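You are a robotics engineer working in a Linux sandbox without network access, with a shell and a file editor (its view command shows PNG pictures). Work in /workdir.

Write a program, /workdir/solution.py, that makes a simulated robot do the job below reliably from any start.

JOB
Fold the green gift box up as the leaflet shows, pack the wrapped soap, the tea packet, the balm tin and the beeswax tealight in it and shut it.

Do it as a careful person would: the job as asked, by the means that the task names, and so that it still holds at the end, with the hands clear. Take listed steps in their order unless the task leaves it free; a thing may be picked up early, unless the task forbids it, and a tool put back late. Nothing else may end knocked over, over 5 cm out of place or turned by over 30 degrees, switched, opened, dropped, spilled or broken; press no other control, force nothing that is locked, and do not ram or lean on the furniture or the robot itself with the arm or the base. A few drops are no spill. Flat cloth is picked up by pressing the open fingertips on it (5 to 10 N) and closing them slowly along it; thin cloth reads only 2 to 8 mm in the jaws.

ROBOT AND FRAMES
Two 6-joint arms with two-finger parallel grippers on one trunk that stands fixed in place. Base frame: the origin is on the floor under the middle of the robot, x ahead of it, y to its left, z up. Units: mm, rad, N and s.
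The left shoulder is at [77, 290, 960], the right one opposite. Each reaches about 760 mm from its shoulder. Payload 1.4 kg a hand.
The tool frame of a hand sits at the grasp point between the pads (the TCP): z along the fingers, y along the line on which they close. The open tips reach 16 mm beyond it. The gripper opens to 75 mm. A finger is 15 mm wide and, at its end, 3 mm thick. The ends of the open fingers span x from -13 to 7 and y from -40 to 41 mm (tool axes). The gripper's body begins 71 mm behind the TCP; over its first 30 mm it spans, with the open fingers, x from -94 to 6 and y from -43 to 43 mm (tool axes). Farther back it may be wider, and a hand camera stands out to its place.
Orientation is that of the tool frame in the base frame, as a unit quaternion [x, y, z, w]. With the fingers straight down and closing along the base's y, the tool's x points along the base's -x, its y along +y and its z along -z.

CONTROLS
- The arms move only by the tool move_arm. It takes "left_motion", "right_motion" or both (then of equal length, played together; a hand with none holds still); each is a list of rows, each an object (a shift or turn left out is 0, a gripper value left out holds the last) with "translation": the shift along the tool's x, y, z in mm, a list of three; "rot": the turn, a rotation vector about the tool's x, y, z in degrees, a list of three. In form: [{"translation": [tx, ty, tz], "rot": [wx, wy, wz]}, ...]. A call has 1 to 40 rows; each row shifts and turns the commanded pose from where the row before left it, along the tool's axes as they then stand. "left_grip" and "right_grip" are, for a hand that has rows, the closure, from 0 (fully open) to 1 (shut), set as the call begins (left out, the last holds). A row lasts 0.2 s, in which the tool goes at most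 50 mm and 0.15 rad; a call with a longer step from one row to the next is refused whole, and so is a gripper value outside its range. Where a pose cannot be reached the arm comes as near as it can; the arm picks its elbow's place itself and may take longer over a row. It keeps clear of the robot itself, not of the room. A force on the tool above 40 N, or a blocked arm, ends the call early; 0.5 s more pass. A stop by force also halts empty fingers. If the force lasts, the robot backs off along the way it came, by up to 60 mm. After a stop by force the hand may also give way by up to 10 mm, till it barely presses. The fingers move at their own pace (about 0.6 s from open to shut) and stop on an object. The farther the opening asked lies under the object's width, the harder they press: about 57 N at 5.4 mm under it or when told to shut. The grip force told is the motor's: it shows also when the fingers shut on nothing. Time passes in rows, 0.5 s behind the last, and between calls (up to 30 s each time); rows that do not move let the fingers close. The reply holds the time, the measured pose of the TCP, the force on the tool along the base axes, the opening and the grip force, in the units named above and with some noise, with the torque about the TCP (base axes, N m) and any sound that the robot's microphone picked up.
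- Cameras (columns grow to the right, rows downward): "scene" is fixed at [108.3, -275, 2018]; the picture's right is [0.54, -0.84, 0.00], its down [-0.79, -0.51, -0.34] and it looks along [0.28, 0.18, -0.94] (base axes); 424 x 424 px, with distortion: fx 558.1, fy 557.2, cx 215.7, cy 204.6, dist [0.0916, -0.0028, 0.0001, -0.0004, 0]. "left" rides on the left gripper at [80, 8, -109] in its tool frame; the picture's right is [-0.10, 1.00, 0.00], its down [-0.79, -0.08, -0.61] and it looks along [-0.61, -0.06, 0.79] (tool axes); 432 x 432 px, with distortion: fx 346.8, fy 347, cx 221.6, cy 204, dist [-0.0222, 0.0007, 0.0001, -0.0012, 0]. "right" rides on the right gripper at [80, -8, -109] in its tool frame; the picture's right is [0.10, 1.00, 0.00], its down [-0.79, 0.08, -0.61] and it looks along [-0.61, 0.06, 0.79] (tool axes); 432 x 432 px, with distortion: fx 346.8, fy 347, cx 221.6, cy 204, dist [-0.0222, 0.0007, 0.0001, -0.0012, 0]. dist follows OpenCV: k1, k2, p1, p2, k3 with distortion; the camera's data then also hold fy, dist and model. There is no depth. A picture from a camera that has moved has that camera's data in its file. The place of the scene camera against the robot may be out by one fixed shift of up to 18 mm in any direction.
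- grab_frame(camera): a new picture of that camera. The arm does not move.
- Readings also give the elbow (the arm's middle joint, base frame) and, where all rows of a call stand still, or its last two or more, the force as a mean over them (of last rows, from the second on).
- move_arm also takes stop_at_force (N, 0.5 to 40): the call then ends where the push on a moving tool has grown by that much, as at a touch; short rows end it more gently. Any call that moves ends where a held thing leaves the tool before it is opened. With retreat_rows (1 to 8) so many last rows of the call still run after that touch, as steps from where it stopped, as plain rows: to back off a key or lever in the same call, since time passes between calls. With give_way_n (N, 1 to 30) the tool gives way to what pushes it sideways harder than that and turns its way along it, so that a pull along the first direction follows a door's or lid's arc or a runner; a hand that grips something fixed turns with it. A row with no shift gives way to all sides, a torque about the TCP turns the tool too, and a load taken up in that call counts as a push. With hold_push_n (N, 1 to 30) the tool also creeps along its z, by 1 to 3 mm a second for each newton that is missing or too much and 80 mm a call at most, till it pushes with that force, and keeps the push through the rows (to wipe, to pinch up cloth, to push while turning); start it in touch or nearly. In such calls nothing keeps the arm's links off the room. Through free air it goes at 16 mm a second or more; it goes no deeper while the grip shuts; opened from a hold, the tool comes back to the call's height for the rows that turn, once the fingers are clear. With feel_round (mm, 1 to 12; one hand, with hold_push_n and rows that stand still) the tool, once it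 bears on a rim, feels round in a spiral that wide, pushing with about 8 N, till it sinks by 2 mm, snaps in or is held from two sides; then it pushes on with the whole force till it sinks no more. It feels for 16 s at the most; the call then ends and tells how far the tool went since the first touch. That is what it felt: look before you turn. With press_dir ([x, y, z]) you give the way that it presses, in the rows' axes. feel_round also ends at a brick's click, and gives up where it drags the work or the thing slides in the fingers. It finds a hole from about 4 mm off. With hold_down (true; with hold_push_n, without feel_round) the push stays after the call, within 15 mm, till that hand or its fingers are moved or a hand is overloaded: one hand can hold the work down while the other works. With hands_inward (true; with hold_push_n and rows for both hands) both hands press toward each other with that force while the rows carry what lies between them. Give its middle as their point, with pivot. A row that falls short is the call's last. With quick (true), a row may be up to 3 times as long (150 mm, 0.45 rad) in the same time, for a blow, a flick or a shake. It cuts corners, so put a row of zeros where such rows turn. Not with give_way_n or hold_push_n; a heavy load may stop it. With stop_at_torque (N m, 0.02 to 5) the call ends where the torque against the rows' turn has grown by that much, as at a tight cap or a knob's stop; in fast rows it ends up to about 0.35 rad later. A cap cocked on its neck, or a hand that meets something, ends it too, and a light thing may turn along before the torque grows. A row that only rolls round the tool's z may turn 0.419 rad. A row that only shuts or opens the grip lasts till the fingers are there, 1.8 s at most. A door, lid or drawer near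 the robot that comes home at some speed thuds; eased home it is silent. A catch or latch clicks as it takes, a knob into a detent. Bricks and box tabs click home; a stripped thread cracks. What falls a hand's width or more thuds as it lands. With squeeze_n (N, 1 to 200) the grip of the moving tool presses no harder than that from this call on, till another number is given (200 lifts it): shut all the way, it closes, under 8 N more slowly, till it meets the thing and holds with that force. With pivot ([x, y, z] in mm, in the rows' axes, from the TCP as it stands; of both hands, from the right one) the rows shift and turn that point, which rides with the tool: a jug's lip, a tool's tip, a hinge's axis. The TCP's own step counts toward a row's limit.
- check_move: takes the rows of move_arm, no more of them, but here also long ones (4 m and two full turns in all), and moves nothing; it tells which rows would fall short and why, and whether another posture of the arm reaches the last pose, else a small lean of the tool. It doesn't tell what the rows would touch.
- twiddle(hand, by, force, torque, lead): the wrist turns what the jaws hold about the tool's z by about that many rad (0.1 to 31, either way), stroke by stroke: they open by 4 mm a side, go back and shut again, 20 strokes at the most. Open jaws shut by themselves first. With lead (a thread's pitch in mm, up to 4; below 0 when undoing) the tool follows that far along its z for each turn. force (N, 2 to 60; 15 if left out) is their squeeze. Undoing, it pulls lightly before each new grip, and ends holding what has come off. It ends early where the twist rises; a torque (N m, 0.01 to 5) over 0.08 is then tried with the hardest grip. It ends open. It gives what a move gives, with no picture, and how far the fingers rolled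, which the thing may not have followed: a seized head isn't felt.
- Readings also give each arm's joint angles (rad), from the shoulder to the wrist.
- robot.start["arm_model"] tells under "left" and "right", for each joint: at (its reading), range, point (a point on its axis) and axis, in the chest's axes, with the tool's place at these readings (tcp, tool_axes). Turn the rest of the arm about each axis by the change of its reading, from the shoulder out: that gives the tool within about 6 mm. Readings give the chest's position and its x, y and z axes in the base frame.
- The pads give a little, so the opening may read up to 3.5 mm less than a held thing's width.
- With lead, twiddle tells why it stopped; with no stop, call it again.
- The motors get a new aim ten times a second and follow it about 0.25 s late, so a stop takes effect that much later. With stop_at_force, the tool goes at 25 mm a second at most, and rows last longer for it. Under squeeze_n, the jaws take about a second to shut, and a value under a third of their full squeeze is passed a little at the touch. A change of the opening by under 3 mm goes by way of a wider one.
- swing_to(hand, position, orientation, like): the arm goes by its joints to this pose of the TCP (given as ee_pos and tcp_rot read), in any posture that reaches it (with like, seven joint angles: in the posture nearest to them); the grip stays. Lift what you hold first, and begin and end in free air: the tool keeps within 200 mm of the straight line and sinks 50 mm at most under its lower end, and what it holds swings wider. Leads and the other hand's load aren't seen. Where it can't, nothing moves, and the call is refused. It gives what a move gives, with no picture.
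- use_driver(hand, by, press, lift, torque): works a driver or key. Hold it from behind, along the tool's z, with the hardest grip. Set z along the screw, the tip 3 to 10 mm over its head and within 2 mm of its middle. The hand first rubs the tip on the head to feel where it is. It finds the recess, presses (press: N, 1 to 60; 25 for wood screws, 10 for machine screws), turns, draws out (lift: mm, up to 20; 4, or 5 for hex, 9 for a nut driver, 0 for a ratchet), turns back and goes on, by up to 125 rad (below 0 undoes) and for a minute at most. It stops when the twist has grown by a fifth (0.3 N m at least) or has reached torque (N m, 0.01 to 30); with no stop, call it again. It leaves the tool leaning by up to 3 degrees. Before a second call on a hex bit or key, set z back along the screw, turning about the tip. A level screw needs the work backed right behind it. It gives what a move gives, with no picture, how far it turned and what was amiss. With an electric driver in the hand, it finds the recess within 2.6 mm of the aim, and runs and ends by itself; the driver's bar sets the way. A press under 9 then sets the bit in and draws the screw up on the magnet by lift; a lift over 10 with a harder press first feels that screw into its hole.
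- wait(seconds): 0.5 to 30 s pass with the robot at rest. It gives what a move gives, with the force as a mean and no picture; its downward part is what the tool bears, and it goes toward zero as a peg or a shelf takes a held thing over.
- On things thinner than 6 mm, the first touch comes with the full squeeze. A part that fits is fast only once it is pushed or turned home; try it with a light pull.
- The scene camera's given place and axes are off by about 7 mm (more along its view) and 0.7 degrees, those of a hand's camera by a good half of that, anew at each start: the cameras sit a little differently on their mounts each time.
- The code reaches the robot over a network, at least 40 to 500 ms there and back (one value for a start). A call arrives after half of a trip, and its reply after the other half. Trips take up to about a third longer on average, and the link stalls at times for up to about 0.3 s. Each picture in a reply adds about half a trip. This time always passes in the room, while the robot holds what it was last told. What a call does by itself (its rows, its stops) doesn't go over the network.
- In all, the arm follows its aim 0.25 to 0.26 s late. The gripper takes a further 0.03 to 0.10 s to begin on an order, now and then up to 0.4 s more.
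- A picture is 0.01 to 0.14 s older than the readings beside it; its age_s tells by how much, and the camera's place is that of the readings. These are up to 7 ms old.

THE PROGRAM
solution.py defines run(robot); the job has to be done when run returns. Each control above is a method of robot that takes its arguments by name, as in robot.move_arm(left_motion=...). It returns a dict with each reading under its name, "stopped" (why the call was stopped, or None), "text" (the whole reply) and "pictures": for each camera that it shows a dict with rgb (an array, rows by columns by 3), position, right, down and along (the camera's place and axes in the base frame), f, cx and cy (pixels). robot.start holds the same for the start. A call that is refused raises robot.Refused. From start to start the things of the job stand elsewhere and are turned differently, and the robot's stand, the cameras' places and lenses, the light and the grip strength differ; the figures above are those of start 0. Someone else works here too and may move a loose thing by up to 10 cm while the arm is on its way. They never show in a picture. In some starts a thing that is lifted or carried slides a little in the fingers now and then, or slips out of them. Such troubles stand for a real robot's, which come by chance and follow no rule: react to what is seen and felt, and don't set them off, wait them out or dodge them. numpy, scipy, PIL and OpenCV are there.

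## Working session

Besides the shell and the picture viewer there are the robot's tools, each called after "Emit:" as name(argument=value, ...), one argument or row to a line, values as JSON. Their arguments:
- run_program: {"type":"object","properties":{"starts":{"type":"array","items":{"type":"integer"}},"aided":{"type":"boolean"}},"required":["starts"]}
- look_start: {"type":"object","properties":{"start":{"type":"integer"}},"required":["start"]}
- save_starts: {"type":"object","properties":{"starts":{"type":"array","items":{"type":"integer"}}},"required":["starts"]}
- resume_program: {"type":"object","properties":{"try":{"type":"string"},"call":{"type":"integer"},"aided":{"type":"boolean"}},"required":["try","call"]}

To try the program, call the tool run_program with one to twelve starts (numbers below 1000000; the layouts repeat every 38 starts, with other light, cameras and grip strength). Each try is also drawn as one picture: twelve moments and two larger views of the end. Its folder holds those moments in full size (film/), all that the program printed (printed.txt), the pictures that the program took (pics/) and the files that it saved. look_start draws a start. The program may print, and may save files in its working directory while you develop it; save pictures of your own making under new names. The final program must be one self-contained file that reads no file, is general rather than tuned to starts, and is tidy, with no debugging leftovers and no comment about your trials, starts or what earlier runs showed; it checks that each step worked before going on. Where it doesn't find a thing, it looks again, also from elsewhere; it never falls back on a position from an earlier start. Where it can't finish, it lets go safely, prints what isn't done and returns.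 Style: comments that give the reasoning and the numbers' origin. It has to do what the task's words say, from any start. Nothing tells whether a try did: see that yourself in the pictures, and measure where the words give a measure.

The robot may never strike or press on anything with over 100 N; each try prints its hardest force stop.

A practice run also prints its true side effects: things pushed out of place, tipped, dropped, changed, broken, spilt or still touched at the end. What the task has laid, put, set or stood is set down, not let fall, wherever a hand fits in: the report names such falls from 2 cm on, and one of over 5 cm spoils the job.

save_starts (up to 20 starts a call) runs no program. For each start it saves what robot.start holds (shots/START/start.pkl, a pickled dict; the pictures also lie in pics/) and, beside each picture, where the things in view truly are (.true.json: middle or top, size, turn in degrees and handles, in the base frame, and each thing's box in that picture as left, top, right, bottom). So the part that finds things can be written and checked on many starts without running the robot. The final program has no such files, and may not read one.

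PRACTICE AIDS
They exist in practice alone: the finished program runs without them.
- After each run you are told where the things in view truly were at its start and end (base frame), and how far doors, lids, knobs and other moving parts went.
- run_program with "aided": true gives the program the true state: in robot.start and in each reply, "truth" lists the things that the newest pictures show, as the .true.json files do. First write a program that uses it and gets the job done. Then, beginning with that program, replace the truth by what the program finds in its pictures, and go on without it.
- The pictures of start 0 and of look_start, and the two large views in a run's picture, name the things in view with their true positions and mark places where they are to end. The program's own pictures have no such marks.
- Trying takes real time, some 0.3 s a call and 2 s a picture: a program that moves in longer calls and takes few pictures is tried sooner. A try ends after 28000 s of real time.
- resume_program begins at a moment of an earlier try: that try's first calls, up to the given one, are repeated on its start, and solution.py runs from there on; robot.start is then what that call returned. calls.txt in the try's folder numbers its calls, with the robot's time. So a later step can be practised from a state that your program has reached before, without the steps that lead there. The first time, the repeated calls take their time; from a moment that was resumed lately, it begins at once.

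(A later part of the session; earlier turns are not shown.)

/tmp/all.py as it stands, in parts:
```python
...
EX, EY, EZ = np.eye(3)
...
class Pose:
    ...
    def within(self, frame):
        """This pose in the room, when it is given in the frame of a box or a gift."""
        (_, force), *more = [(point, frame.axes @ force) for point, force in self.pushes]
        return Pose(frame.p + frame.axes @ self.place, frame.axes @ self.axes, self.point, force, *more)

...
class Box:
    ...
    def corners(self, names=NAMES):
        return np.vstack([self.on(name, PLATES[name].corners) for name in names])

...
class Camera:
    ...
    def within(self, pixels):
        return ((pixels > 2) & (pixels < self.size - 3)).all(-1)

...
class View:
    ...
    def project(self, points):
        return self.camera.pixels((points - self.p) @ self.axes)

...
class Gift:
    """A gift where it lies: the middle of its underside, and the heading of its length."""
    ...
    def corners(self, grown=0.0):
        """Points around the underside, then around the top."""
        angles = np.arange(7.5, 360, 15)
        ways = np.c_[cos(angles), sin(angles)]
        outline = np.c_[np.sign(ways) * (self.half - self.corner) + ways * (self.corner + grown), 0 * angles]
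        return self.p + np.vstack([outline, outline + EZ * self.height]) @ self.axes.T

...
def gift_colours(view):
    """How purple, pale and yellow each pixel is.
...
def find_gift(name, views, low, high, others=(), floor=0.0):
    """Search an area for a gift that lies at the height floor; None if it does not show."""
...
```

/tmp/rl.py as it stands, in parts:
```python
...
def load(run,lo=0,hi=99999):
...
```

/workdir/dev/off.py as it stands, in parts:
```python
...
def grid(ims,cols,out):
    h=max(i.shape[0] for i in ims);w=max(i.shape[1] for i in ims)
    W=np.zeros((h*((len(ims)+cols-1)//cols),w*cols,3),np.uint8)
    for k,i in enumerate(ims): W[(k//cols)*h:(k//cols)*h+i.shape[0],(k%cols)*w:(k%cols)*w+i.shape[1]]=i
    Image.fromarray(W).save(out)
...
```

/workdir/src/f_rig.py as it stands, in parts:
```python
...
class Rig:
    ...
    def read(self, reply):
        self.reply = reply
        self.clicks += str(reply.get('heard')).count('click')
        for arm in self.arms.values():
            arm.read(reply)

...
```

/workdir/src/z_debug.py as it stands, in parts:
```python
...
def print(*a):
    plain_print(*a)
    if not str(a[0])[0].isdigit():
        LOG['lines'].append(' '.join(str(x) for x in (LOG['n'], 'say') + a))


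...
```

```bash
cd /workdir; cat src/z_debug.py; cat runs/065_start73/lines.txt | head -40; grep -n "soap" runs/065_start69/lines.txt | head -50
```

```text
# ---- debugging only
CHEAT = False
plain_print = print


def print(*a):
    plain_print(*a)
    if not str(a[0])[0].isdigit():
        LOG['lines'].append(' '.join(str(x) for x in (LOG['n'], 'say') + a))


TRUE = {'left side': 'side-', 'right side': 'side+', 'left front ear': 'front ear-', 'right front ear': 'front ear+', 'left back ear': 'back ear-', 'right back ear': 'back ear+',
        'front wall': 'front', 'wall top': 'top', 'inner wall': 'inner', 'back wall': 'back', 'lid': 'lid', 'lid flap': 'flap', 'left lid wing': 'wing-', 'right lid wing': 'wing+',
        'green gift box': 'box', 'wrapped soap': 'soap', 'beeswax tealight': 'tealight'}
LOG = dict(n=0, move=0, snaps=[], states={}, fits=[], truth={}, t0=time.process_time(), lines=[], moves=[])


def dbg(*a):
    line = ' '.join(str(x) for x in (LOG['n'],) + a).replace('np.float64', '')
    LOG['tail'] = line
    LOG['lines'].append(line)
    if line.split(' ')[1] in ('end', 'note'):
        print(line)


def truth_angles(names=None):
    T = LOG['truth']
    return ' '.join('%s %.0f' % (n, T[n]['now']) for n in (names or CREASES) if n in T and (names or abs(T[n]['now']) > 2))


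def dbg_at(rig, text, *names):
    dbg('  ' + text, '|', truth_angles(names))


def dbg_gift(rig, name, text, p):
    t = LOG['truth'].get(name)
    dbg('  %s %s' % (name, text), p, '|', t and (t['centre'], t['yaw'], t['tilt']))


def dbg_found(name, gift, count):
    t = LOG['truth'].get(name)
    dbg('  gift', name, count, find_gift.score, gift and gift.p, gift and round(gift.yaw), '|', t and (t['centre'], t['yaw']))
    if not gift and t and count == 1 and CHEAT:
        return Gift(name, [*t['centre'][:2], TABLE + CARD * (t['centre'][2] > 740.5)], t['yaw'])
    return gift


def dbg_traced(gift, seen):
    t = LOG['truth'].get(gift.name)
    dbg('  traced', gift.name, '%.2f' % trace_gift.score, gift.p, round(gift.yaw), seen and seen.p - gift.p, seen and round(seen.yaw), '|', t and (t['centre'], t['yaw']))


def dbg_box(rig, box, spread, share):
    T = LOG['truth']
    LOG['fits'].append(dict(n=LOG['n'], guess=box_state(rig.box), expected=dict(rig.expected), fit=box_state(box), share=share, truth=dict(T)))
    err = ''
    if 'box' in T:
        err = 'off %s %.0f ' % ((box.p - T['box']['centre'])[:2].round(), wrap(box.yaw - T['box']['yaw']))
        err += ' '.join('%s=%.0f' % (n, T[n]['now']) for n in CREASES if n in T and abs(T[n]['now'] - box.angles[n]) > 3)
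    shown = [n for n in CREASES if n in rig.expected or abs(box.angles[n] - rig.box.angles[n]) > 4]
    dbg('box %.2f' % share, box.p[:2].round(), '%.0f' % box.yaw, ' '.join('%s %.0f' % (n, box.angles[n]) for n in shown), '|', err)


def dbg_state(rig):
    return dict(n=LOG['move'], errors={h: a.errors.copy() for h, a in rig.arms.items()}, cams={h: {k: v for k, v in vars(c).items() if k != 'arm'} for h, c in rig.cameras.items()},
                room=(rig.room.near, rig.room.right, rig.room.heights.astype(np.int16)), box=rig.box and box_state(rig.box), gifts={n: (g.p, g.yaw) for n, g in rig.gifts.items()}, tried=dict(rig.tried))


def dbg_save(rig):
    LOG['states'][LOG['move']] = dbg_state(rig)
    dbg('  state', LOG['move'], 'cpu %.0f' % (time.process_time() - LOG['t0']))
    dbg_dump()


def dbg_dump():
    pickle.dump(LOG, open('log.pkl', 'wb'))
    open('lines.txt', 'w').write('\n'.join(LOG['lines']) + '\n')


def dbg_restore(robot, S):
    rig = Rig.__new__(Rig)
    rig.robot, rig.reply, rig.arms, rig.cameras = robot, robot.start, {h: Arm(h, robot.start) for h in HANDS}, {}
    for h in HANDS:
        rig.arms[h].errors = S['errors'][h]
        rig.cameras[h] = Camera.__new__(Camera)
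        vars(rig.cameras[h]).update(S['cams'][h], arm=rig.arms[h])
    rig.room = Room()
    rig.room.near, rig.room.right = S['room'][:2]
    rig.room.set_heights(S['room'][2].astype(float))
    rig._box, rig.gifts, rig.tried, rig.expected = box_from(S['box']), {n: Gift(n, *g) for n, g in S['gifts'].items()}, Counter(S['tried']), {}
    rig.clicks = 0
    return rig


class Spy:
    def __init__(self, robot):
        self.robot, self.start, self.Refused = robot, robot.start, robot.Refused

    def __getattr__(self, name):
        def call(**k):
            r = getattr(self.robot, name)(**k)
            LOG['n'] += 1
            if name != 'grab_frame':
                LOG['move'] = LOG['n']
                LOG['moves'].append((LOG['n'], {k: v for k, v in r.items() if k not in ('pictures', 'truth', 'text')}))
            LOG['truth'].update({TRUE.get(n, n): t for t in r.get('truth', []) for n in [t['name'].replace('green gift box ', '')]})
            for x in r['text'].split('\n'):
                if 'heard' in x or 'out of reach' in x:
                    dbg('  ' + x[:150])
            if r.get('stopped'):
                dbg('stopped', r['stopped'][:120])
            return r
        return call


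plain_snap, plain_run = Rig.snap, run


def spy_snap(rig, hand):
    view = plain_snap(rig, hand)
    LOG['snaps'].append(dict(n=LOG['n'], hand=hand, opening=view.opening, play=view.play, in_the_way=view.in_the_way, truth=dict(LOG['truth'])))
    return view


Rig.snap = spy_snap


def run(robot):
    robot = Spy(robot)
    try:
        if RESUME:
            import base64, zlib
            S = pickle.loads(zlib.decompress(base64.b64decode(RESUME)))
            LOG['n'] = LOG['move'] = S['n']
            rig = dbg_restore(robot, S)
            rig.recover_commands(HANDS)
            try:
                do_job(rig)
                print('done')
            except GiveUp as e:
                print('Not done', e)
                rig.let_go()
            rig.travel(HOME)
        else:
            plain_run(robot)
    except StopHere:
        pass
    finally:
        dbg('end', truth_angles(), 'cpu %.0f' % (time.process_time() - LOG['t0']))
        dbg_dump()


class StopHere(Exception):
    pass


plain_advance = advance


def advance(rig):
    LOG['steps'] = LOG.get('steps', 0) + 1
    LOG['same'] = LOG.get('same', 0) + 1 if LOG.get('tried') == dict(rig.tried) else 0
    LOG['tried'] = dict(rig.tried)
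    if LOG['steps'] > MAX_STEPS or LOG['same'] > 1 or rig.reply.get('t', 0) > 2500 and not RESUME:
        dbg_save(rig)
        raise StopHere
    return plain_advance(rig)
15 coarse [ 460. -355.  730.] 20 391580
43 calibrated 0.83 22 4 tips
43   gift soap 22 ['0.63+0.53'] [297.5 217.  730. ] 87 | ([304.0, 218.0, 739.0], 88.0)
43   gift tea packet 22 ['0.61+0.21', '0.47+0.06', '0.41+0.00'] [462.5   1.5 730. ] 25 | ([470.0, 5.0, 739.0], -153.0)
43   gift tealight 22 ['0.41+0.37', '0.33+0.15', '0.20+-0.03'] [335.   82.5 730. ] 0 | ([326.0, 0.0, 738.0], 67.0)
43   gift balm tin 22 ['0.21+0.17', '0.19+0.00', '0.19+-0.00'] None None | ([342.0, 88.0, 739.0], -127.0)
58   gift balm tin 10 ['0.20+0.15', '0.19+-0.00', '0.19+0.00'] None None | ([342.0, 88.0, 739.0], -127.0)
75   gift balm tin 10 ['0.19+0.14'] None None | ([342.0, 88.0, 739.0], -127.0)
75 say Not done: the balm tin was not found
76 end  cpu 7
3:42   gift soap 22 ['0.70+0.35'] [568.5  61.5 730. ] 16 | ([555.0, 49.0, 739.0], -163.0)
54:127 carry soap 12 left 1 [568.5  61.5] -> [639. 195.] 0
55:129   traced soap 0.31 [568.5  61.5 730. ] 16 None None | ([604.0, 91.0, 739.0], -167.0)
56:132   gift soap 2 ['0.54+0.05', '0.33+0.00', '0.28+0.00'] None None | ([604.0, 91.0, 739.0], -167.0)
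57:135   gift soap 2 ['0.48+0.07', '0.27+0.00'] None None | ([604.0, 91.0, 739.0], -167.0)
58:150   gift soap 10 ['0.68+0.00', '0.29+0.00'] None None | ([604.0, 91.0, 739.0], -167.0)
59:167   gift soap 10 ['0.67+0.00', '0.32+0.00', '0.34+0.00'] None None | ([604.0, 91.0, 739.0], -167.0)
60:167 say Trouble: the soap was not found
64:191   gift soap 10 ['0.67+0.02', '0.28+0.00'] None None | ([604.0, 91.0, 739.0], -167.0)
65:208   gift soap 10 ['0.66+0.01', '0.30+0.00', '0.35+0.00'] None None | ([604.0, 91.0, 739.0], -167.0)
66:208 say Trouble: the soap was not found
68:226   gift soap 10 ['0.68+0.00', '0.29+0.00'] None None | ([604.0, 91.0, 739.0], -167.0)
69:243   gift soap 10 ['0.67+0.00', '0.32+0.00', '0.35+0.00'] None None | ([604.0, 91.0, 739.0], -167.0)
70:243 say Trouble: the soap was not found
72:261   gift soap 10 ['0.69+0.00', '0.28+0.00'] None None | ([604.0, 91.0, 739.0], -167.0)
73:278   gift soap 10 ['0.67+0.01', '0.31+0.00', '0.35+0.00'] None None | ([604.0, 91.0, 739.0], -167.0)
74:278 say Trouble: the soap was not found
76:296   gift soap 10 ['0.67+0.01', '0.29+0.00'] None None | ([604.0, 91.0, 739.0], -167.0)
77:313   gift soap 10 ['0.66+0.00', '0.32+0.00', '0.35+0.00'] None None | ([604.0, 91.0, 739.0], -167.0)
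78:313 say Trouble: the soap was not found
80:331   gift soap 10 ['0.68+0.00', '0.25+0.00'] None None | ([604.0, 91.0, 739.0], -167.0)
81:348   gift soap 10 ['0.66+0.00', '0.32+0.00', '0.35+0.00'] None None | ([604.0, 91.0, 739.0], -167.0)
82:348 say Trouble: the soap was not found
84:366   gift soap 10 ['0.68+0.00', '0.26+0.00'] None None | ([604.0, 91.0, 739.0], -167.0)
85:383   gift soap 10 ['0.67+0.00', '0.33+0.00', '0.35+0.00'] None None | ([604.0, 91.0, 739.0], -167.0)
86:383 say Trouble: the soap was not found
88:401   gift soap 10 ['0.67+0.00', '0.29+0.00'] None None | ([604.0, 91.0, 739.0], -167.0)
89:418   gift soap 10 ['0.66+0.00', '0.33+0.00', '0.35+0.00'] None None | ([604.0, 91.0, 739.0], -167.0)
90:418 say Trouble: the soap was not found
92:436   gift soap 10 ['0.68+0.00', '0.25+0.00'] None None | ([604.0, 91.0, 739.0], -167.0)
93:453   gift soap 10 ['0.67+0.01', '0.33+0.00', '0.35+0.00'] None None | ([604.0, 91.0, 739.0], -167.0)
94:453 say Trouble: the soap was not found
96:471   gift soap 10 ['0.67+0.01', '0.26+0.00'] None None | ([604.0, 91.0, 739.0], -167.0)
97:488   gift soap 10 ['0.66+0.00', '0.33+0.00', '0.35+0.00'] None None | ([604.0, 91.0, 739.0], -167.0)
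98:488 say Trouble: the soap was not found
100:506   gift soap 10 ['0.68+0.00', '0.26+0.00'] None None | ([604.0, 91.0, 739.0], -167.0)
101:523   gift soap 10 ['0.66+0.01', '0.33+0.00', '0.35+0.00'] None None | ([604.0, 91.0, 739.0], -167.0)
102:523 say Trouble: the soap was not found
104:541   gift soap 10 ['0.68+0.00', '0.26+0.00'] None None | ([604.0, 91.0, 739.0], -167.0)
105:558   gift soap 10 ['0.66+0.00', '0.33+0.00', '0.35+0.00'] None None | ([604.0, 91.0, 739.0], -167.0)
106:558 say Trouble: the soap was not found
107:558 say Not done: the soap was not found
```

```bash
cd /workdir; cat /tmp/lib.py | head -80; cat /tmp/rl.py; cat src/d_see.py
```

```text
import os;os.environ['OMP_NUM_THREADS']='1'
import sys,glob,json,pickle,time
from PIL import Image
for f in sorted(glob.glob('/workdir/src/[a-y]_*.py')): exec(compile(open(f).read(),f,'exec'))
np.set_printoptions(precision=2,suppress=True,linewidth=200)
def grid(ims,cols,out='/tmp/m.png'):
    h=max(i.shape[0] for i in ims);w=max(i.shape[1] for i in ims)
    W=np.zeros((h*((len(ims)+cols-1)//cols),w*cols,3),np.uint8)
    for k,i in enumerate(ims): W[(k//cols)*h:(k//cols)*h+i.shape[0],(k%cols)*w:(k%cols)*w+i.shape[1]]=i
    Image.fromarray(W).save(out)
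def oldviews(run,start=None):
    L=pickle.load(open(f'/workdir/runs/{run}/log.pkl','rb'))
    st=dict(L[0]['r'],pictures=L[0]['pics']) if start is None else pickle.load(open(f'/workdir/shots/{start}/start.pkl','rb'))
    A={h:Arm(h,st) for h in HANDS};V=[];C={h:Camera(A[h],st['pictures'][h]) for h in HANDS}
    for l in L[1:]:
        if 'left_ee_pos' in l['r']:
            for h in HANDS: A[h].read(l['r']);A[h].command=l['qc'][h]
        h=l['tag'][5:]
        if h in HANDS: v=View(C[h],l['pics'][h],A[OTHER[h]].balls_now());v.n=l['n'];v.truth={t['name']:t for t in l['r'].get('truth',[])};V.append(v)
    return A,V
def overlay(v,box,k=1):
    im=v.rgb.copy();im[v.unknown>0]=im[v.unknown>0]*.6+[0,0,90];im=cv2.resize(im.astype(np.uint8),None,fx=k,fy=k,interpolation=cv2.INTER_CUBIC)
    for n,p in PLATES.items():
        P=box.on(n,p.corners+EZ*CARD)
        if ((P-v.p)@v.axes[:,2]).min()>20: cv2.polylines(im,[(((v.project(P)+.5)*k-.5)*8).astype(np.int32)],True,(255,0,255),1,cv2.LINE_AA,3)
    return im[::-1,::-1]
# load views of a run: load('060_start1') -> L, list of views (with .n, .truth, .S)
exec(open('/tmp/lib.py').read())
def load(run,lo=0,hi=99999):
    L=pickle.load(open(f'/workdir/runs/{run}/log.pkl','rb'));M=dict(L['moves']);V=[]
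    S0=L['states'][min(L['states'])]
    F=sorted((f for f in glob.glob(f'/workdir/runs/{run}/pics/*.json') if '/000_' not in f),key=lambda f:int(f.split('/')[-1].split('_')[0]))
    assert len(F)==len(L['snaps']),(len(F),len(L['snaps']))
    for s,f in zip(L['snaps'],F):
        if not lo<=s['n']<=hi: continue
        h=s['hand'];S=L['states'][max([k for k in L['states'] if k<=s['n']] or [min(L['states'])])]
        a=Arm(h,M[max(k for k in M if k<=s['n'])]);a.errors=S['errors'][h]
        c=Camera.__new__(Camera);vars(c).update(S['cams'][h],arm=a)
        f=[f]
        pic=json.load(open(f[0]));pic['rgb']=np.array(Image.open(f[0][:-4]+'png').convert('RGB'))
        v=View(c,pic,s['in_the_way']);v.play=s['play'];v.place();v.mask();v.n,v.truth,v.S,v.hand=s['n'],s['truth'],S,h;V.append(v)
    return L,V
# ---------------------------------------------------------------- seeing the box

def camera_pose(picture):
    axes = np.column_stack([picture['right'], picture['down'], picture['along']])
    return np.array(picture['position'], float), Rotation.from_matrix(axes).as_matrix()


def sample(image, pixels, border=cv2.BORDER_REPLICATE):
    return cv2.remap(image, pixels.astype(np.float32), None, cv2.INTER_LINEAR, borderMode=border)


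def twist(point, axis):
    """A turn about an axis through a point, as the speed of the origin and the spin."""
    return np.r_[cross(point, axis), axis]


def slides_and_turns(point, axes):
    return [np.r_[axis, ZERO] for axis in axes.T] + [twist(point, axis) for axis in axes.T]


class Camera:
    """A hand camera: its lens, and its seat on the hand."""

    def __init__(self, arm, picture):
        self.arm = arm
        self.focus = np.array([picture['f'], picture.get('fy', picture['f'])])
        self.centre = np.array([picture['cx'], picture['cy']])
        self.size = np.array(picture['rgb'].shape[1::-1])
        position, axes = camera_pose(picture)
        self.given = arm.read_axes.T @ (position - arm.read_p), arm.read_axes.T @ axes

    def seat(self, slack=0):
        """The camera's true place and axes in the tool frame."""
        errors = self.arm.errors[12:] + slack
        return self.given[0] + errors[:3], turn(errors[3:]) @ self.given[1]

    def pixels(self, local):
        return local[..., :2] / np.maximum(local[..., 2:], 1) * self.focus + self.centre

    def within(self, pixels):
        return ((pixels > 2) & (pixels < self.size - 3)).all(-1)

    def hand_mask(self, opening):
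        """Pixels that the camera's own hand may cover."""
        place, axes = self.seat()
        mask = np.zeros(self.size[::-1], np.uint8)
        solids = [list(product((-80, 8), (-55, 55), (-58, -75)))]
        # A finger's corners as x, thickness and z; it is straight on the camera's side.
        for k, part in product((1, -1), ([(6, 3, 16), (-4, 3, 16), (6, 7, -14), (-30, 7, -14)],
                                         [(6, 7, -14), (-30, 7, -14), (8, 26, -60), (-70, 26, -60)])):
            solids.append([(x, k * (opening / 2 + y), z) for x, thick, z in part for y in (0, thick)])
        for solid in solids:
            cv2.fillConvexPoly(mask, cv2.convexHull(self.pixels((solid - place) @ axes).astype(np.int32)), 1)
        rim = 13 if self.arm.errors.any() else 41  # wide until the camera's seat is known
        return cv2.dilate(mask, cv2.getStructuringElement(cv2.MORPH_ELLIPSE, (rim, rim)))


class View:
    """A picture, freed of distortion, with the arm's state when it was taken."""

    def __init__(self, camera, picture, in_the_way):
        self.camera, self.arm, self.in_the_way = camera, camera.arm, in_the_way
        self.opening, self.play = self.arm.opening, self.arm.lean_on_play()
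        lens = np.vstack([np.c_[np.diag(camera.focus), camera.centre], EZ])
        rgb = cv2.undistort(np.ascontiguousarray(picture['rgb']), lens, np.array(picture.get('dist', [0.0] * 5)))
        self.rgb = rgb.astype(np.float32)
        position, axes = camera_pose(picture)
        tool = axes @ camera.given[1].T
        self.q = inverse(self.arm.hand, position - tool @ camera.given[0], tool)[0]
        self.slack = np.zeros(6)  # what the calibration leaves unexplained in this one picture
        # Green over red is about +0.3 on the card, 0 on the robot and -0.2 on wood, in sun or shade.
        red, green = self.rgb[..., 0], self.rgb[..., 1]
        self.excess = green - red
        self.greenness = cv2.GaussianBlur(self.excess / (green + red + 20), (0, 0), 0.6)
        self.place()
        self.mask()

    def place(self):
        """Set the camera's pose from the calibration as it now stands."""
        self.tool_p, self.tool, self.joints, self.joint_axes = self.arm.true(self.q, self.play)
        place, axes = self.camera.seat(self.slack)
        self.p, self.axes = self.tool_p + self.tool @ place, self.tool @ axes

    def mask(self, gifts=()):
        """Mark what the robot hides, and where it or a gift may stand in front of the card."""
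        self.hidden = self.camera.hand_mask(self.opening)
        for ball in self.in_the_way:
            depth = (ball[:3] - self.p) @ self.axes[:, 2]
            if depth > ball[3] + 20:
                size = (ball[3] * 1.3 + 12) * self.camera.focus[0] / depth
                cv2.circle(self.hidden, self.project(ball[:3]).astype(int).tolist(), int(size), 1, -1)
        covered = self.hidden.copy()
        for gift in gifts:
            corners = gift.corners(5)
            if ((corners - self.p) @ self.axes[:, 2]).min() > 20:
                cv2.fillConvexPoly(covered, cv2.convexHull(self.project(corners).astype(np.int32)), 1)
        self.covered = covered.astype(np.float32)
        self.unknown = self.covered * (self.greenness < 0.14)

    def project(self, points):
        return self.camera.pixels((points - self.p) @ self.axes)

    def rays(self, pixels):
        flat = (pixels - self.camera.centre) / self.camera.focus
        return np.concatenate([flat, np.ones_like(flat[..., :1])], -1) @ self.axes.T

    def feet(self, points, height=0.0):
        """Where the lines of sight through points meet a level plane."""
        rays = points - self.p
        return self.p + rays * (TABLE + height - self.p[2]) / np.minimum(rays[..., 2:], -1e-3)

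    def shows(self, pixels):
        return (sample(self.hidden, pixels) == 0) & self.camera.within(pixels)

    def gains(self, points, normals):
        """How far points move along directions in the picture (px) with a twist."""
        local = (points - self.p) @ self.axes
        gain = normals * self.camera.focus / local[:, 2:]
        gain = np.c_[gain, -(gain * local[:, :2]).sum(1) / local[:, 2]] @ self.axes.T
        return np.c_[gain, np.cross(points, gain)]

    def seen(self, pixels):
        """+1 where the picture is green, -1 where it is not, 0 where it cannot tell."""
        vote = np.clip((self.greenness - 0.12) / 0.08, -1, 1) * (1 - self.unknown)
        return sample(vote, pixels, cv2.BORDER_CONSTANT)

    def error_twists(self):
        """How the camera moves with each of the arm's 18 errors."""
        return np.array([twist(p, a) for p, a in zip(self.joints, self.joint_axes)]
                        + slides_and_turns(self.joints[0], np.eye(3)) + slides_and_turns(self.p, self.tool))

    def edges(self, box, reach, names=NAMES):
        """Look for the box's green edges within reach (px) of where the model has them.

        Gives, for each edge point that should show: its panel, how far off it
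        was found (nan if not at all), and the change of that with a twist.
        """
        points, ways, panel = box.rims(names)
        pixels = self.project(points)
        keep = self.camera.within(pixels) & ((points - self.p) @ self.axes[:, 2] > 60)
        points, ways, panel, pixels = points[keep], ways[keep], panel[keep], pixels[keep]
        normal = unit((self.project(points + ways) - pixels)[:, ::-1] * [1, -1] + 1e-9)
        # An edge shows where the model is green on one side only, by this panel's doing.
        sides = np.vstack([pixels + 0.3 * normal, pixels - 0.3 * normal])
        _, index, green = (a.reshape(2, -1) for a in box.cast(self.p, self.rays(sides)))
        keep = (green[0] != green[1]) & (index == panel).any(0)
        normal = np.where(green[0, :, None], -normal, normal)
        points, panel, pixels, normal = points[keep], panel[keep], pixels[keep], normal[keep]
        if not len(points):
            return panel, np.zeros(0), np.zeros((0, 6))
        steps = np.arange(-reach - 1.5, reach + 1.6, 0.5)
        line = pixels[:, None] + normal[:, None] * steps[:, None]
        greenness, excess = sample(self.greenness, line), sample(self.excess, line)
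        clear = (sample(self.unknown, line) < 0.1) & self.camera.within(line)
        steps = steps[3:-3]
        fall = (greenness[:, :-6] - greenness[:, 6:]) * (greenness[:, :-6] > 0.1) * (greenness[:, 6:] < 0.13)
        fall *= clear[:, :-6] & clear[:, 6:]
        best = (fall * np.exp(-0.5 * (steps / reach) ** 2)).argmax(1)
        found = fall[np.arange(len(best)), best] > 0.1
        # The ratio's edge leans toward the darker side; the plain difference's does not.
        slope = (excess[:, 2:-4] - excess[:, 4:-2]) * (np.abs(steps - steps[best, None]) < 2.1)
        slope = np.maximum(slope - 0.5 * slope.max(1, keepdims=True), 0) + 1e-9
        miss = np.where(found, (slope * steps).sum(1) / slope.sum(1), np.nan)
        keep = found | clear[:, len(steps) // 2 + 6]
        return panel[keep], miss[keep], self.gains(points, normal)[keep]


def fingertips(views):
    """Where the open fingertips are in the pictures of one camera, as pairs of tool point and pixel.

    In the mean of pictures from several sides only the hand stays sharp and dark.
    """
    view, cell, found = views[0], 0.25, []
    mean = np.mean([other.rgb[..., 1] for other in views], 0)
    for k in (1, -1):
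        z, y = np.mgrid[0:28:cell, 28:52:cell]
        plane = np.stack([np.full(z.shape, 5.8), k * y, z], -1)  # the fingers' straight side
        patch = sample(mean, view.project(view.tool_p + plane @ view.tool.T))
        finger, ground = np.percentile(patch[:24], 15), np.median(patch[-24:])
        labels = ndimage.label(patch < 0.4 * finger + 0.6 * ground)[0]
        dark = labels == np.bincount(labels[0], minlength=2)[1:].argmax() + 1
        end = np.nonzero(dark.any(1))[0].max(initial=0)
        if ground > finger + 30 and 30 < end < 100:
            # 3 mm from its end, a finger's outside is 41 mm from the middle.
            outer = np.nonzero(dark[end - 12])[0].max()
            pixel = view.project(view.tool_p + view.tool @ plane[end, outer])
            found.append((view, np.array([5.8, k * 41, 16]), pixel))
    return found


# Spread of an arm's errors from start to start (see Arm.errors), and of one picture's slack.
ERROR_SPREAD = np.array([0.01, 0.015, 0.015, 0.06, 0.04, 0.06, 12, 12, 8] + [0.015] * 3 + [4] * 3 + [0.007] * 3)
SLACK_SPREAD = np.array([0.3] * 3 + [0.0012] * 3)
CARRIES = np.array([[name in family(crease) for crease in CREASES] for name in NAMES])


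def box_state(box):
    return np.r_[box.p[:2], box.yaw, [box.angles[name] for name in CREASES]]


def box_from(state):
    return Box(state[:2], state[2], dict(zip(CREASES, state[3:])))


def fit_boxes(groups, reaches, calibrate=False, tips=(), names=NAMES):
    """Fit boxes to the edges in their views, by reweighted least squares.

    Each group is a box, the spread of its state (as in box_state), and the views
    that show it. With calibrate, the arms' errors are fitted along. Gives each
    box with the spread left and the share of its edges that lie where they should.
    """
    arms = {view.arm.hand: view.arm for _, _, views in groups for view in views}
    size = len(CREASES) + 3
    first = np.concatenate([box_state(box) for box, _, _ in groups] + [np.zeros(18)] * 2)
    spread = np.concatenate([spread for _, spread, _ in groups] + [ERROR_SPREAD] * 2)
    state = first.copy()
    columns = {hand: size * len(groups) + 18 * k + np.arange(18) for k, hand in enumerate(HANDS)}
    if calibrate:
        for hand, arm in arms.items():
            state[columns[hand]] = arm.errors
    for reach in reaches:
        normal, pull = np.diag(spread ** -2.0), (first - state) / spread ** 2
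        slacks, shares = [], []
        for g, (_, _, views) in enumerate(groups):
            own = size * g + np.arange(size)
            box = box_from(state[own])
            twists = np.array([np.r_[EX, ZERO], np.r_[EY, ZERO], twist(box.p, EZ * DEG)]
                              + [twist(point, axis * DEG) for point, _, axis in map(box.crease, CREASES)])
            misses = []
            for view in views:
                view.place()
                panel, miss, gain = view.edges(box, reach, names)
                misses.append(miss)
                found = np.isfinite(miss)
                panel, miss, gain = panel[found], miss[found], gain[found]
                by_error = -gain @ view.error_twists().T
                slopes = np.c_[gain @ twists.T * np.c_[np.ones((len(miss), 3)), CARRIES[panel]], by_error * calibrate]
                # Neighbouring points share their errors, so each counts as a quarter.
                scale = max(0.7, reach / 4)
                weight = (1 / (1 + (miss / scale) ** 2) / scale ** 2 / 4)[:, None]
                # The picture's slack is solved for and taken out of the joint problem.
                by_slack = by_error[:, 12:]
                loose = np.linalg.inv(by_slack.T @ (by_slack * weight) + np.diag(SLACK_SPREAD ** -2.0))
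                coupling = slopes.T @ (by_slack * weight)
                slack_pull = (by_slack * weight).T @ miss - view.slack / SLACK_SPREAD ** 2
                used = np.r_[own, columns[view.arm.hand]]
                normal[np.ix_(used, used)] += slopes.T @ (slopes * weight) - coupling @ loose @ coupling.T
                pull[used] += (slopes * weight).T @ miss - coupling @ loose @ slack_pull
                slacks.append((view, used, loose, coupling, slack_pull))
            misses = np.concatenate(misses)
            shares.append((np.abs(misses) < 1.5).sum() / (len(misses) + 10))
        for view, point, pixel in tips:
            point = view.tool_p + view.tool @ point
            slopes = -view.gains(np.array([point, point]), np.eye(2)) @ view.error_twists()[12:].T
            used = columns[view.arm.hand][12:]
            normal[np.ix_(used, used)] += slopes.T @ slopes  # found to about a pixel
            pull[used] += slopes.T @ (pixel - view.project(point))
        covariance = np.linalg.inv(normal)
        step = covariance @ pull
        state += step
        if calibrate:
            for hand, arm in arms.items():
                arm.errors = state[columns[hand]]
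        for view, used, loose, coupling, slack_pull in slacks:
            view.slack = view.slack + loose @ (slack_pull - coupling.T @ step[used])
            view.place()
    left = np.sqrt(np.diag(covariance))
    fit_boxes.left = left  #DBG
    return [(box_from(state[size * g:size * (g + 1)]), left[size * g:size * (g + 1)], share)
            for g, share in enumerate(shares)]


def table_grid(low, high, cell, height=0.0):
    x, y = np.meshgrid(np.arange(low[0], high[0], cell), np.arange(low[1], high[1], cell), indexing='ij')
    return np.stack([x, y, np.full(x.shape, TABLE + height)], -1)


def paint(image, cells, value):
    """Fill the hull of points that are given as row and column."""
    hull = cv2.convexHull(np.round(np.clip(cells[:, 1::-1], -2000, 2000) * 16).astype(np.int32))
    cv2.fillConvexPoly(image, hull, value, shift=4)


def search_box(views, box, radius, yaws, play):
    """The place within radius of the box, and the heading among yaws, that covers the green best.

    Pictures and the box's shadow from each camera are laid on the table and slid
    over each other. Each picture may be out by play (mm).
    """
    cell, half = 5.0, 330.0
    grid = table_grid(box.p - radius - half, box.p + radius + half + 1, cell, CARD)
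    pictures = [view.seen(view.project(grid)) for view in views]
    spread = np.ones((2 * int(play / cell) + 1,) * 2, np.uint8)
    best = (-np.inf, box)
    for yaw in yaws:
        turned, total = Box(box.p, yaw, box.angles), 0
        for view, picture in zip(views, pictures):
            shadow = np.zeros((int(2 * half / cell) + 1,) * 2, np.float32)
            for name, plate in PLATES.items():
                paint(shadow, (view.feet(turned.on(name, plate.corners + EZ * CARD), CARD) - box.p + half) / cell, 1)
            score = cv2.matchTemplate(picture, shadow, cv2.TM_CCORR)
            total = total + cv2.dilate(score, spread) + 0.2 * score
        at = np.unravel_index(total.argmax(), total.shape)
        if total[at] > best[0]:
            best = total[at], Box(box.p[:2] - radius + np.array(at) * cell, yaw, box.angles)
    return best[1], best[0] * cell ** 2


def scan_crease(views, box, name):
    """Try a crease at all angles, and keep the one at which its panel's edges show best."""
    # The wall's top is too narrow to show, so it is judged by the inner wall, and folds first.
    shown = 'inner' if name == 'top' else name
    length = np.ptp(PLATES[shown].corners @ [*PANELS[shown][2], 0])
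    best = (-np.inf, box)
    for angle in np.arange(-50 if 'ear' in name or name == 'flap' and box.angles['back'] > 25 else -5, 190 if name == 'top' else 130, 200 / length):
        trial = box.bent({'top': min(angle, 90), 'inner': max(angle - 90, 0)} if name == 'top' else {name: angle})
        miss = np.concatenate([view.edges(trial, 3, [shown])[1] for view in views])
        score = np.nansum(1.6 - (miss / 3.5) ** 2) - 0.6 * len(miss) - 0.05 * abs(angle - box.bend(name))
        best = max(best, (score, trial), key=lambda entry: entry[0])
    return best[1]


def measure_box(views, guess, before):
    """Fit the box to views. The creases in `before` (parents first) have been worked from those angles, and may be far off the guess."""
    known = LOCKED if is_locked(guess) else {}
    unsure = [name for name in before if name not in known]
    loose = [kin for name in unsure for kin in family(name)]
    spread = np.r_[8, 8, 3, 3 - 2.5 * np.isin(CREASES, list(known))]
    for view in views:
        view.slack = np.zeros(6)
    placed = fit_boxes([(guess, spread, views)], (18, 12, 7, 4), names=[n for n in NAMES if n not in loose])[0][0]
    spread[3:] += 7 * np.isin(CREASES, loose)
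    # A panel that carries others shows little of itself, so it is also tried as expected, as it was, and halfway.
    trials = [{}] + [{name: angle} for name in unsure[:1] if name != 'top' and len(family(name)) > 1
                     for angle in np.linspace(guess.angles[name], before[name], 1 + 2 * (abs(guess.angles[name] - before[name]) > 8))]
    fits = []
    for given in trials:
        box = placed.bent(given)
        for name in unsure:
            if name not in given and name not in hidden_creases(box):
                box = scan_crease(views, box, name)
        fits.append(fit_boxes([(box, spread, views)], (6, 4, 3, 3))[0])
    box, spread, share = max(fits, key=lambda fit: fit[2])
    return box.bent(known), spread, share
```

```bash
cd /workdir; python3 - <<'E'
exec(open('/tmp/rl.py').read())
L,V=load('065_start69',130,150)
ims=[]
for v in V:
    px=v.project(np.array([617,103,739.]))
    if v.camera.within(px): 
        im=v.rgb.astype(np.uint8).copy(); cv2.circle(im,px.astype(int).tolist(),45,(255,0,0),1); ims.append(im[::-1,::-1])
print(len(ims))
grid(ims[:6],3)
E
ls runs/065_start73/pics | head -50
```

```text
7
000_left.json
000_left.png
000_right.json
000_right.png
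000_scene.json
000_scene.png
003_left.json
003_left.png
004_right.json
004_right.png
007_left.json
007_left.png
008_right.json
008_right.png
011_left.json
011_left.png
012_right.json
012_right.png
014_left.json
014_left.png
015_right.json
015_right.png
018_left.json
018_left.png
019_right.json
019_right.png
023_right.json
023_right.png
025_right.json
025_right.png
028_right.json
028_right.png
032_right.json
032_right.png
036_right.json
036_right.png
039_right.json
039_right.png
043_left.json
043_left.png
046_left.json
046_left.png
049_left.json
049_left.png
051_left.json
051_left.png
054_left.json
054_left.png
056_left.json
056_left.png
```

View /tmp/m.png

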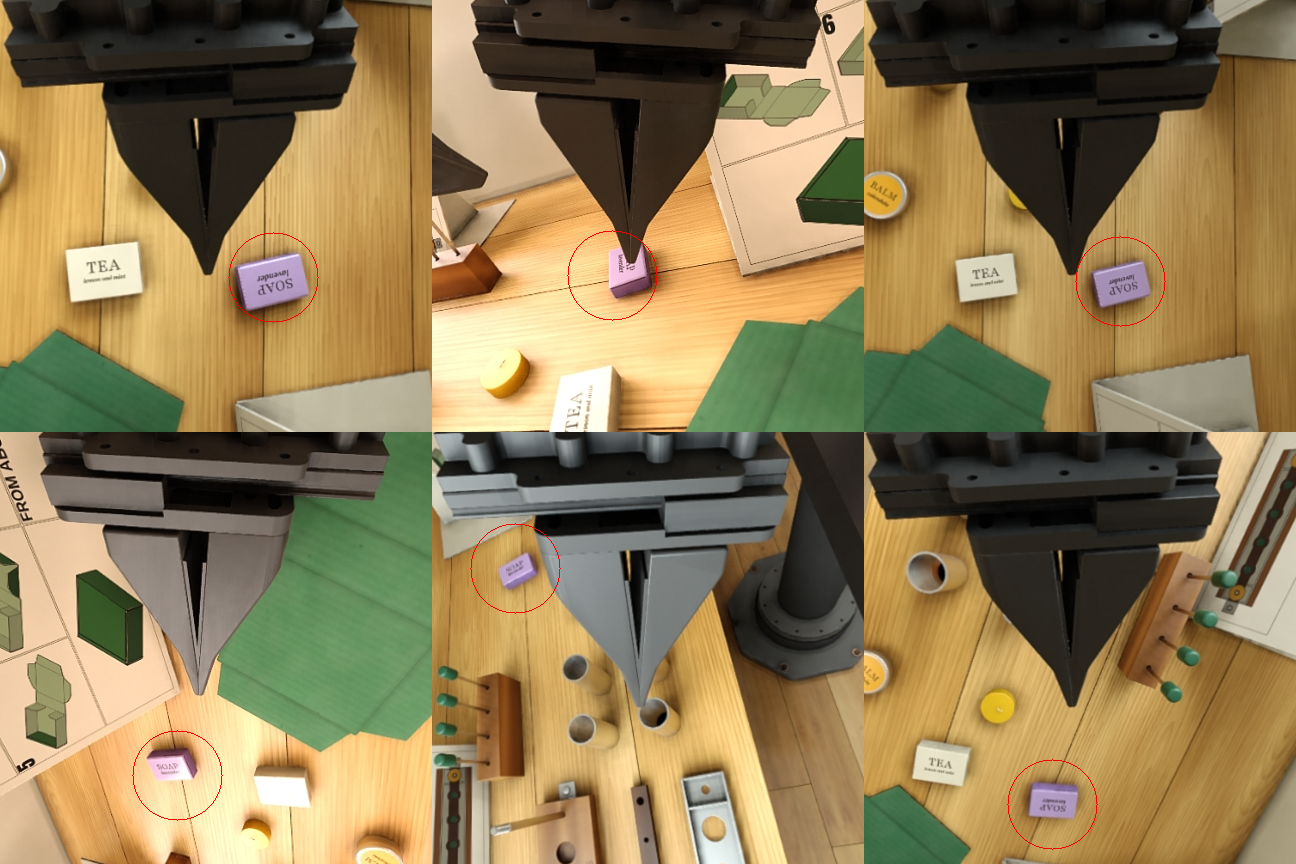

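```bash
cd /workdir; python3 - <<'E'
exec(open('/tmp/rl.py').read())
L,V=load('065_start69',130,150)
ims=[];ims2=[]
g=Gift('soap',[617,103,730],13)
for v in V:
    px=v.project(np.array([617,103,739.]))
    if v.camera.within(px): 
        c=gift_colours(v)
        x,y=np.clip(px.astype(int),50,380)
        im=v.rgb.astype(np.uint8)[y-50:y+50,x-50:x+50]; cm=(c[y-50:y+50,x-50:x+50]*255).astype(np.uint8)
        ims.append(cv2.resize(im,None,fx=2,fy=2)); ims2.append(cv2.resize(cm,None,fx=2,fy=2))
grid(ims+ims2,len(ims))
E
sed -n 1,60p runs/065_start69/lines.txt | cut -c1-170
```

```text
15 coarse [ 440. -385.  730.] 20 167904
42 calibrated 0.71 22 4 tips
42   gift soap 22 ['0.70+0.35'] [568.5  61.5 730. ] 16 | ([555.0, 49.0, 739.0], -163.0)
42   gift tea packet 22 ['0.69+0.36'] [472.5 110.  730. ] 7 | ([457.0, 99.0, 739.0], 8.0)
42   gift tealight 22 ['0.39+0.18', '0.14+-0.11', '0.18+0.00'] [509.5 202.5 730. ] 0 | ([497.0, 192.0, 738.0], -12.0)
42   gift balm tin 22 ['0.48+0.21', '0.12+0.00', '0.14+0.00'] [362.   27.5 730. ] 0 | ([350.0, 33.0, 739.0], -52.0)
42   state 41 cpu 5
42 plan Lever side+ -22 ('right', (-35, 1, -25), None)
42 best place [ 359. -250.] -30 3 value 3 of 75 65
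42 carry balm tin 16 left 0 [362.   27.5] -> [359. 195.] 0
44   traced balm tin 0.86 [362.   27.5 730. ] 0 None None | ([350.0, 33.0, 739.0], -52.0)
47   gift balm tin 2 ['0.27+0.22'] [364.   27.5 730. ] 0 | ([350.0, 33.0, 739.0], -52.0)
47 carry balm tin 16 left 0 [364.   27.5] -> [359. 195.] 0
49   traced balm tin 0.98 [364.   27.5 730. ] 0 [-5. 15.  0.] 0 | ([350.0, 33.0, 739.0], -52.0)
55   balm tin gripped 48.0 [359.2  43.5 740.3] | ([350.0, 33.0, 739.0], -52.0, 0)
63   balm tin down 48.0 [357.1 195.  725.7] | ([348.0, 184.0, 739.0], -32.0, 0)
66   traced balm tin 0.76 [359. 195. 730.] 0 None None | ([348.0, 184.0, 739.0], -32.0)
70   gift balm tin 2 ['0.35+0.16'] [359.  194.5 730. ] 0 | ([348.0, 184.0, 739.0], -32.0)
70   balm tin left [359.  194.5 730. ] | ([348.0, 184.0, 739.0], -32.0, 0)
70 shift ((12.9), 'left', ((-45, 225, 3.0), 230), ((0, 20, 3.0), 11)) to [ 359. -250.  730.] -30.00000000000001
72   confirm 0.63 [-1.8  8.   0. ] -0.1 239
74   drag 0.26 [-2.1 -2.8] [-2.   0.7]
75   drag 0.51 [-0.  -4.5] [-1.3 -1.2]
76   drag 0.77 [ 4.1 -1.8] [-1.5 -0.2]
77   drag 1.00 [ 0.  -0.3] [-2.4 -1.4]
81 box 0.63 [ 350. -253.] -29 side- -13 | off [11. -6.] 1 side-=0 back ear-=0
81 plan Lever side+ 3 ('right', (0, -1, 0), None)
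83   confirm 0.88 [3.7 0.7 0. ] -0.1 71
89   rock -3 op 69.7 pin [ 2.4  0.6 -0.2] | side+ 1
90   rock -3 op 69.7 pin [ 2.5  0.5 -0.4] | side+ 1
91   rock 22 op 53.1 pin [ 4.1  1.1 -0.5] | side+ 12
92   rock 22 op 73.8 pin [ 4.3  1.5 -1.1] | side+ 12
93   rock -3 op 74.7 pin [ 6.5  1.1 -0.9] | side+ 12
94   rock -3 op 60.7 pin [ 5.2  0.9 -0. ] | side+ 13
95   rock -3 op 50.2 pin [12.5  2.  -0.3] | side+ 16
96   rock 28 op 44.1 pin [ 3.   2.9 -0.5] | side+ 45
97   rock 28 op 74.4 pin [-0.1  5.1 -0.8] | side+ 18
101 box 0.57 [ 339. -237.] -30 side+ 12 side- -0 | off [12. -2.] 0 lid=-0 side+=18 front ear-=-0
105 box 0.68 [ 338. -241.] -30 side+ 11 side- 1 back ear- 2 | off [11. -6.] 0 front=0 side+=18 front ear+=-0
105   state 103 cpu 14
105 plan Overfold side+ -6 ('right', (-35, -1, 15, -10), ((-45, 50, 3.0), 111))
107   confirm 0.56 [0.2 0.9 0. ] -0.2 81
112   push 65 [-3.3 -0.8 -3. ] | side+ 72
113   push 100 [ 0.8 -0.7 -2.7] | side+ 102
114   push 130 [3.8 0.6 0.8] | side+ 128
115   right hand out of reach, approached as far as the arm can: row 2 (row 2: the arm would meet the other arm; short by 14.0 mm and 0.035 rad)
117   right hand out of reach, approached as far as the arm can: row 1 (row 1: the arm would meet the other arm; short by 16.0 mm and 0.035 rad)
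119   right hand out of reach, approached as far as the arm can: row 1 (row 1: the arm would meet the other arm; short by 14.0 mm and 0.035 rad)
120 say Trouble: the robot cut a move short
127 box 0.64 [ 339. -227.] -30 back -5 lid 5 side+ 83 side- -8 front ear+ -2 back ear+ 0 back ear- -2 | off [13.  7.] -0 back=0 lid=-0 side+=79 side-=0 wing+=0
127   state 125 cpu 17
127 plan Lever side- -40 (None, None, None)
127 best place [ 449. -150.] 0 -4 value 11 of 100 46
127 carry soap 12 left 1 [568.5  61.5] -> [639. 195.] 0
129   traced soap 0.31 [568.5  61.5 730. ] 16 None None | ([604.0, 91.0, 739.0], -167.0)
132   gift soap 2 ['0.54+0.05', '0.33+0.00', '0.28+0.00'] None None | ([604.0, 91.0, 739.0], -167.0)
135   gift soap 2 ['0.48+0.07', '0.27+0.00'] None None | ([604.0, 91.0, 739.0], -167.0)
150   gift soap 10 ['0.68+0.00', '0.29+0.00'] None None | ([604.0, 91.0, 739.0], -167.0)
167   gift soap 10 ['0.67+0.00', '0.32+0.00', '0.34+0.00'] None None | ([604.0, 91.0, 739.0], -167.0)
167 say Trouble: the soap was not found
```

View /tmp/m.png

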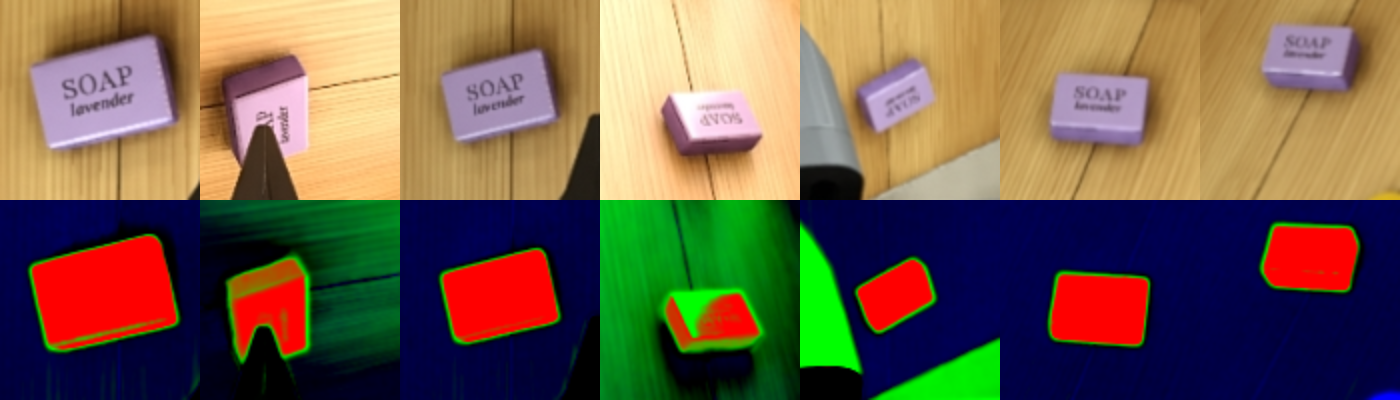

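```bash
cd /workdir; python3 - <<'E'
exec(open('/tmp/rl.py').read())
L,V=load('065_start69',136,150)
ws=weakest_side;G=[]
def weakest_side(g,v):
    G.append(g);return ws(g,v)
dbg=print
find_gift('soap',V,(300,-300),(780,560))
print(find_gift.score,[(g.p,g.yaw) for g in G])
g=G[0];ims=[]
for v in V:
    px=v.project(g.p+EZ*9)
    if v.camera.within(px): 
        k=4
        im=cv2.resize(v.rgb.astype(np.uint8),None,fx=k,fy=k)
        P=(v.project(g.corners())+.5)*k
        cv2.polylines(im,[P[:24].astype(np.int32)],True,(255,0,0),1);cv2.polylines(im,[P[24:].astype(np.int32)],True,(0,255,0),1)
        x,y=np.clip(px.astype(int),40,390)*k
        ims.append(im[y-160:y+160,x-160:x+160]);print(v.n,v.hand,v.p)
grid(ims,4)
print(V[0].S['errors'])
E
```

```text
['0.68+0.03', '0.25+0.00'] [(array([613.5, 106.5, 730. ]), np.float64(11.5)), (array([597., 115., 730.]), np.float64(110.5))]
137 left [ 339.12  487.52 1167.31]
146 left [ 509.76  375.64 1117.04]
149 left [ 308.86  376.38 1119.54]
{'left': array([  0.  ,  -0.  ,   0.01,  -0.13,   0.01,  -0.01, -14.94,  14.73,  -7.61,  -0.02,  -0.  ,  -0.01,  -0.04,  -3.2 ,  -8.61,  -0.01,   0.01,  -0.  ]), 'right': array([ -0.  ,   0.01,  -0.  ,   0.01,  -0.03,   0.05,  15.17, -16.35,  -1.16,   0.01,  -0.02,  -0.01,   5.42,  -4.77,  -4.88,   0.01,  -0.  ,  -0.01])}
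```

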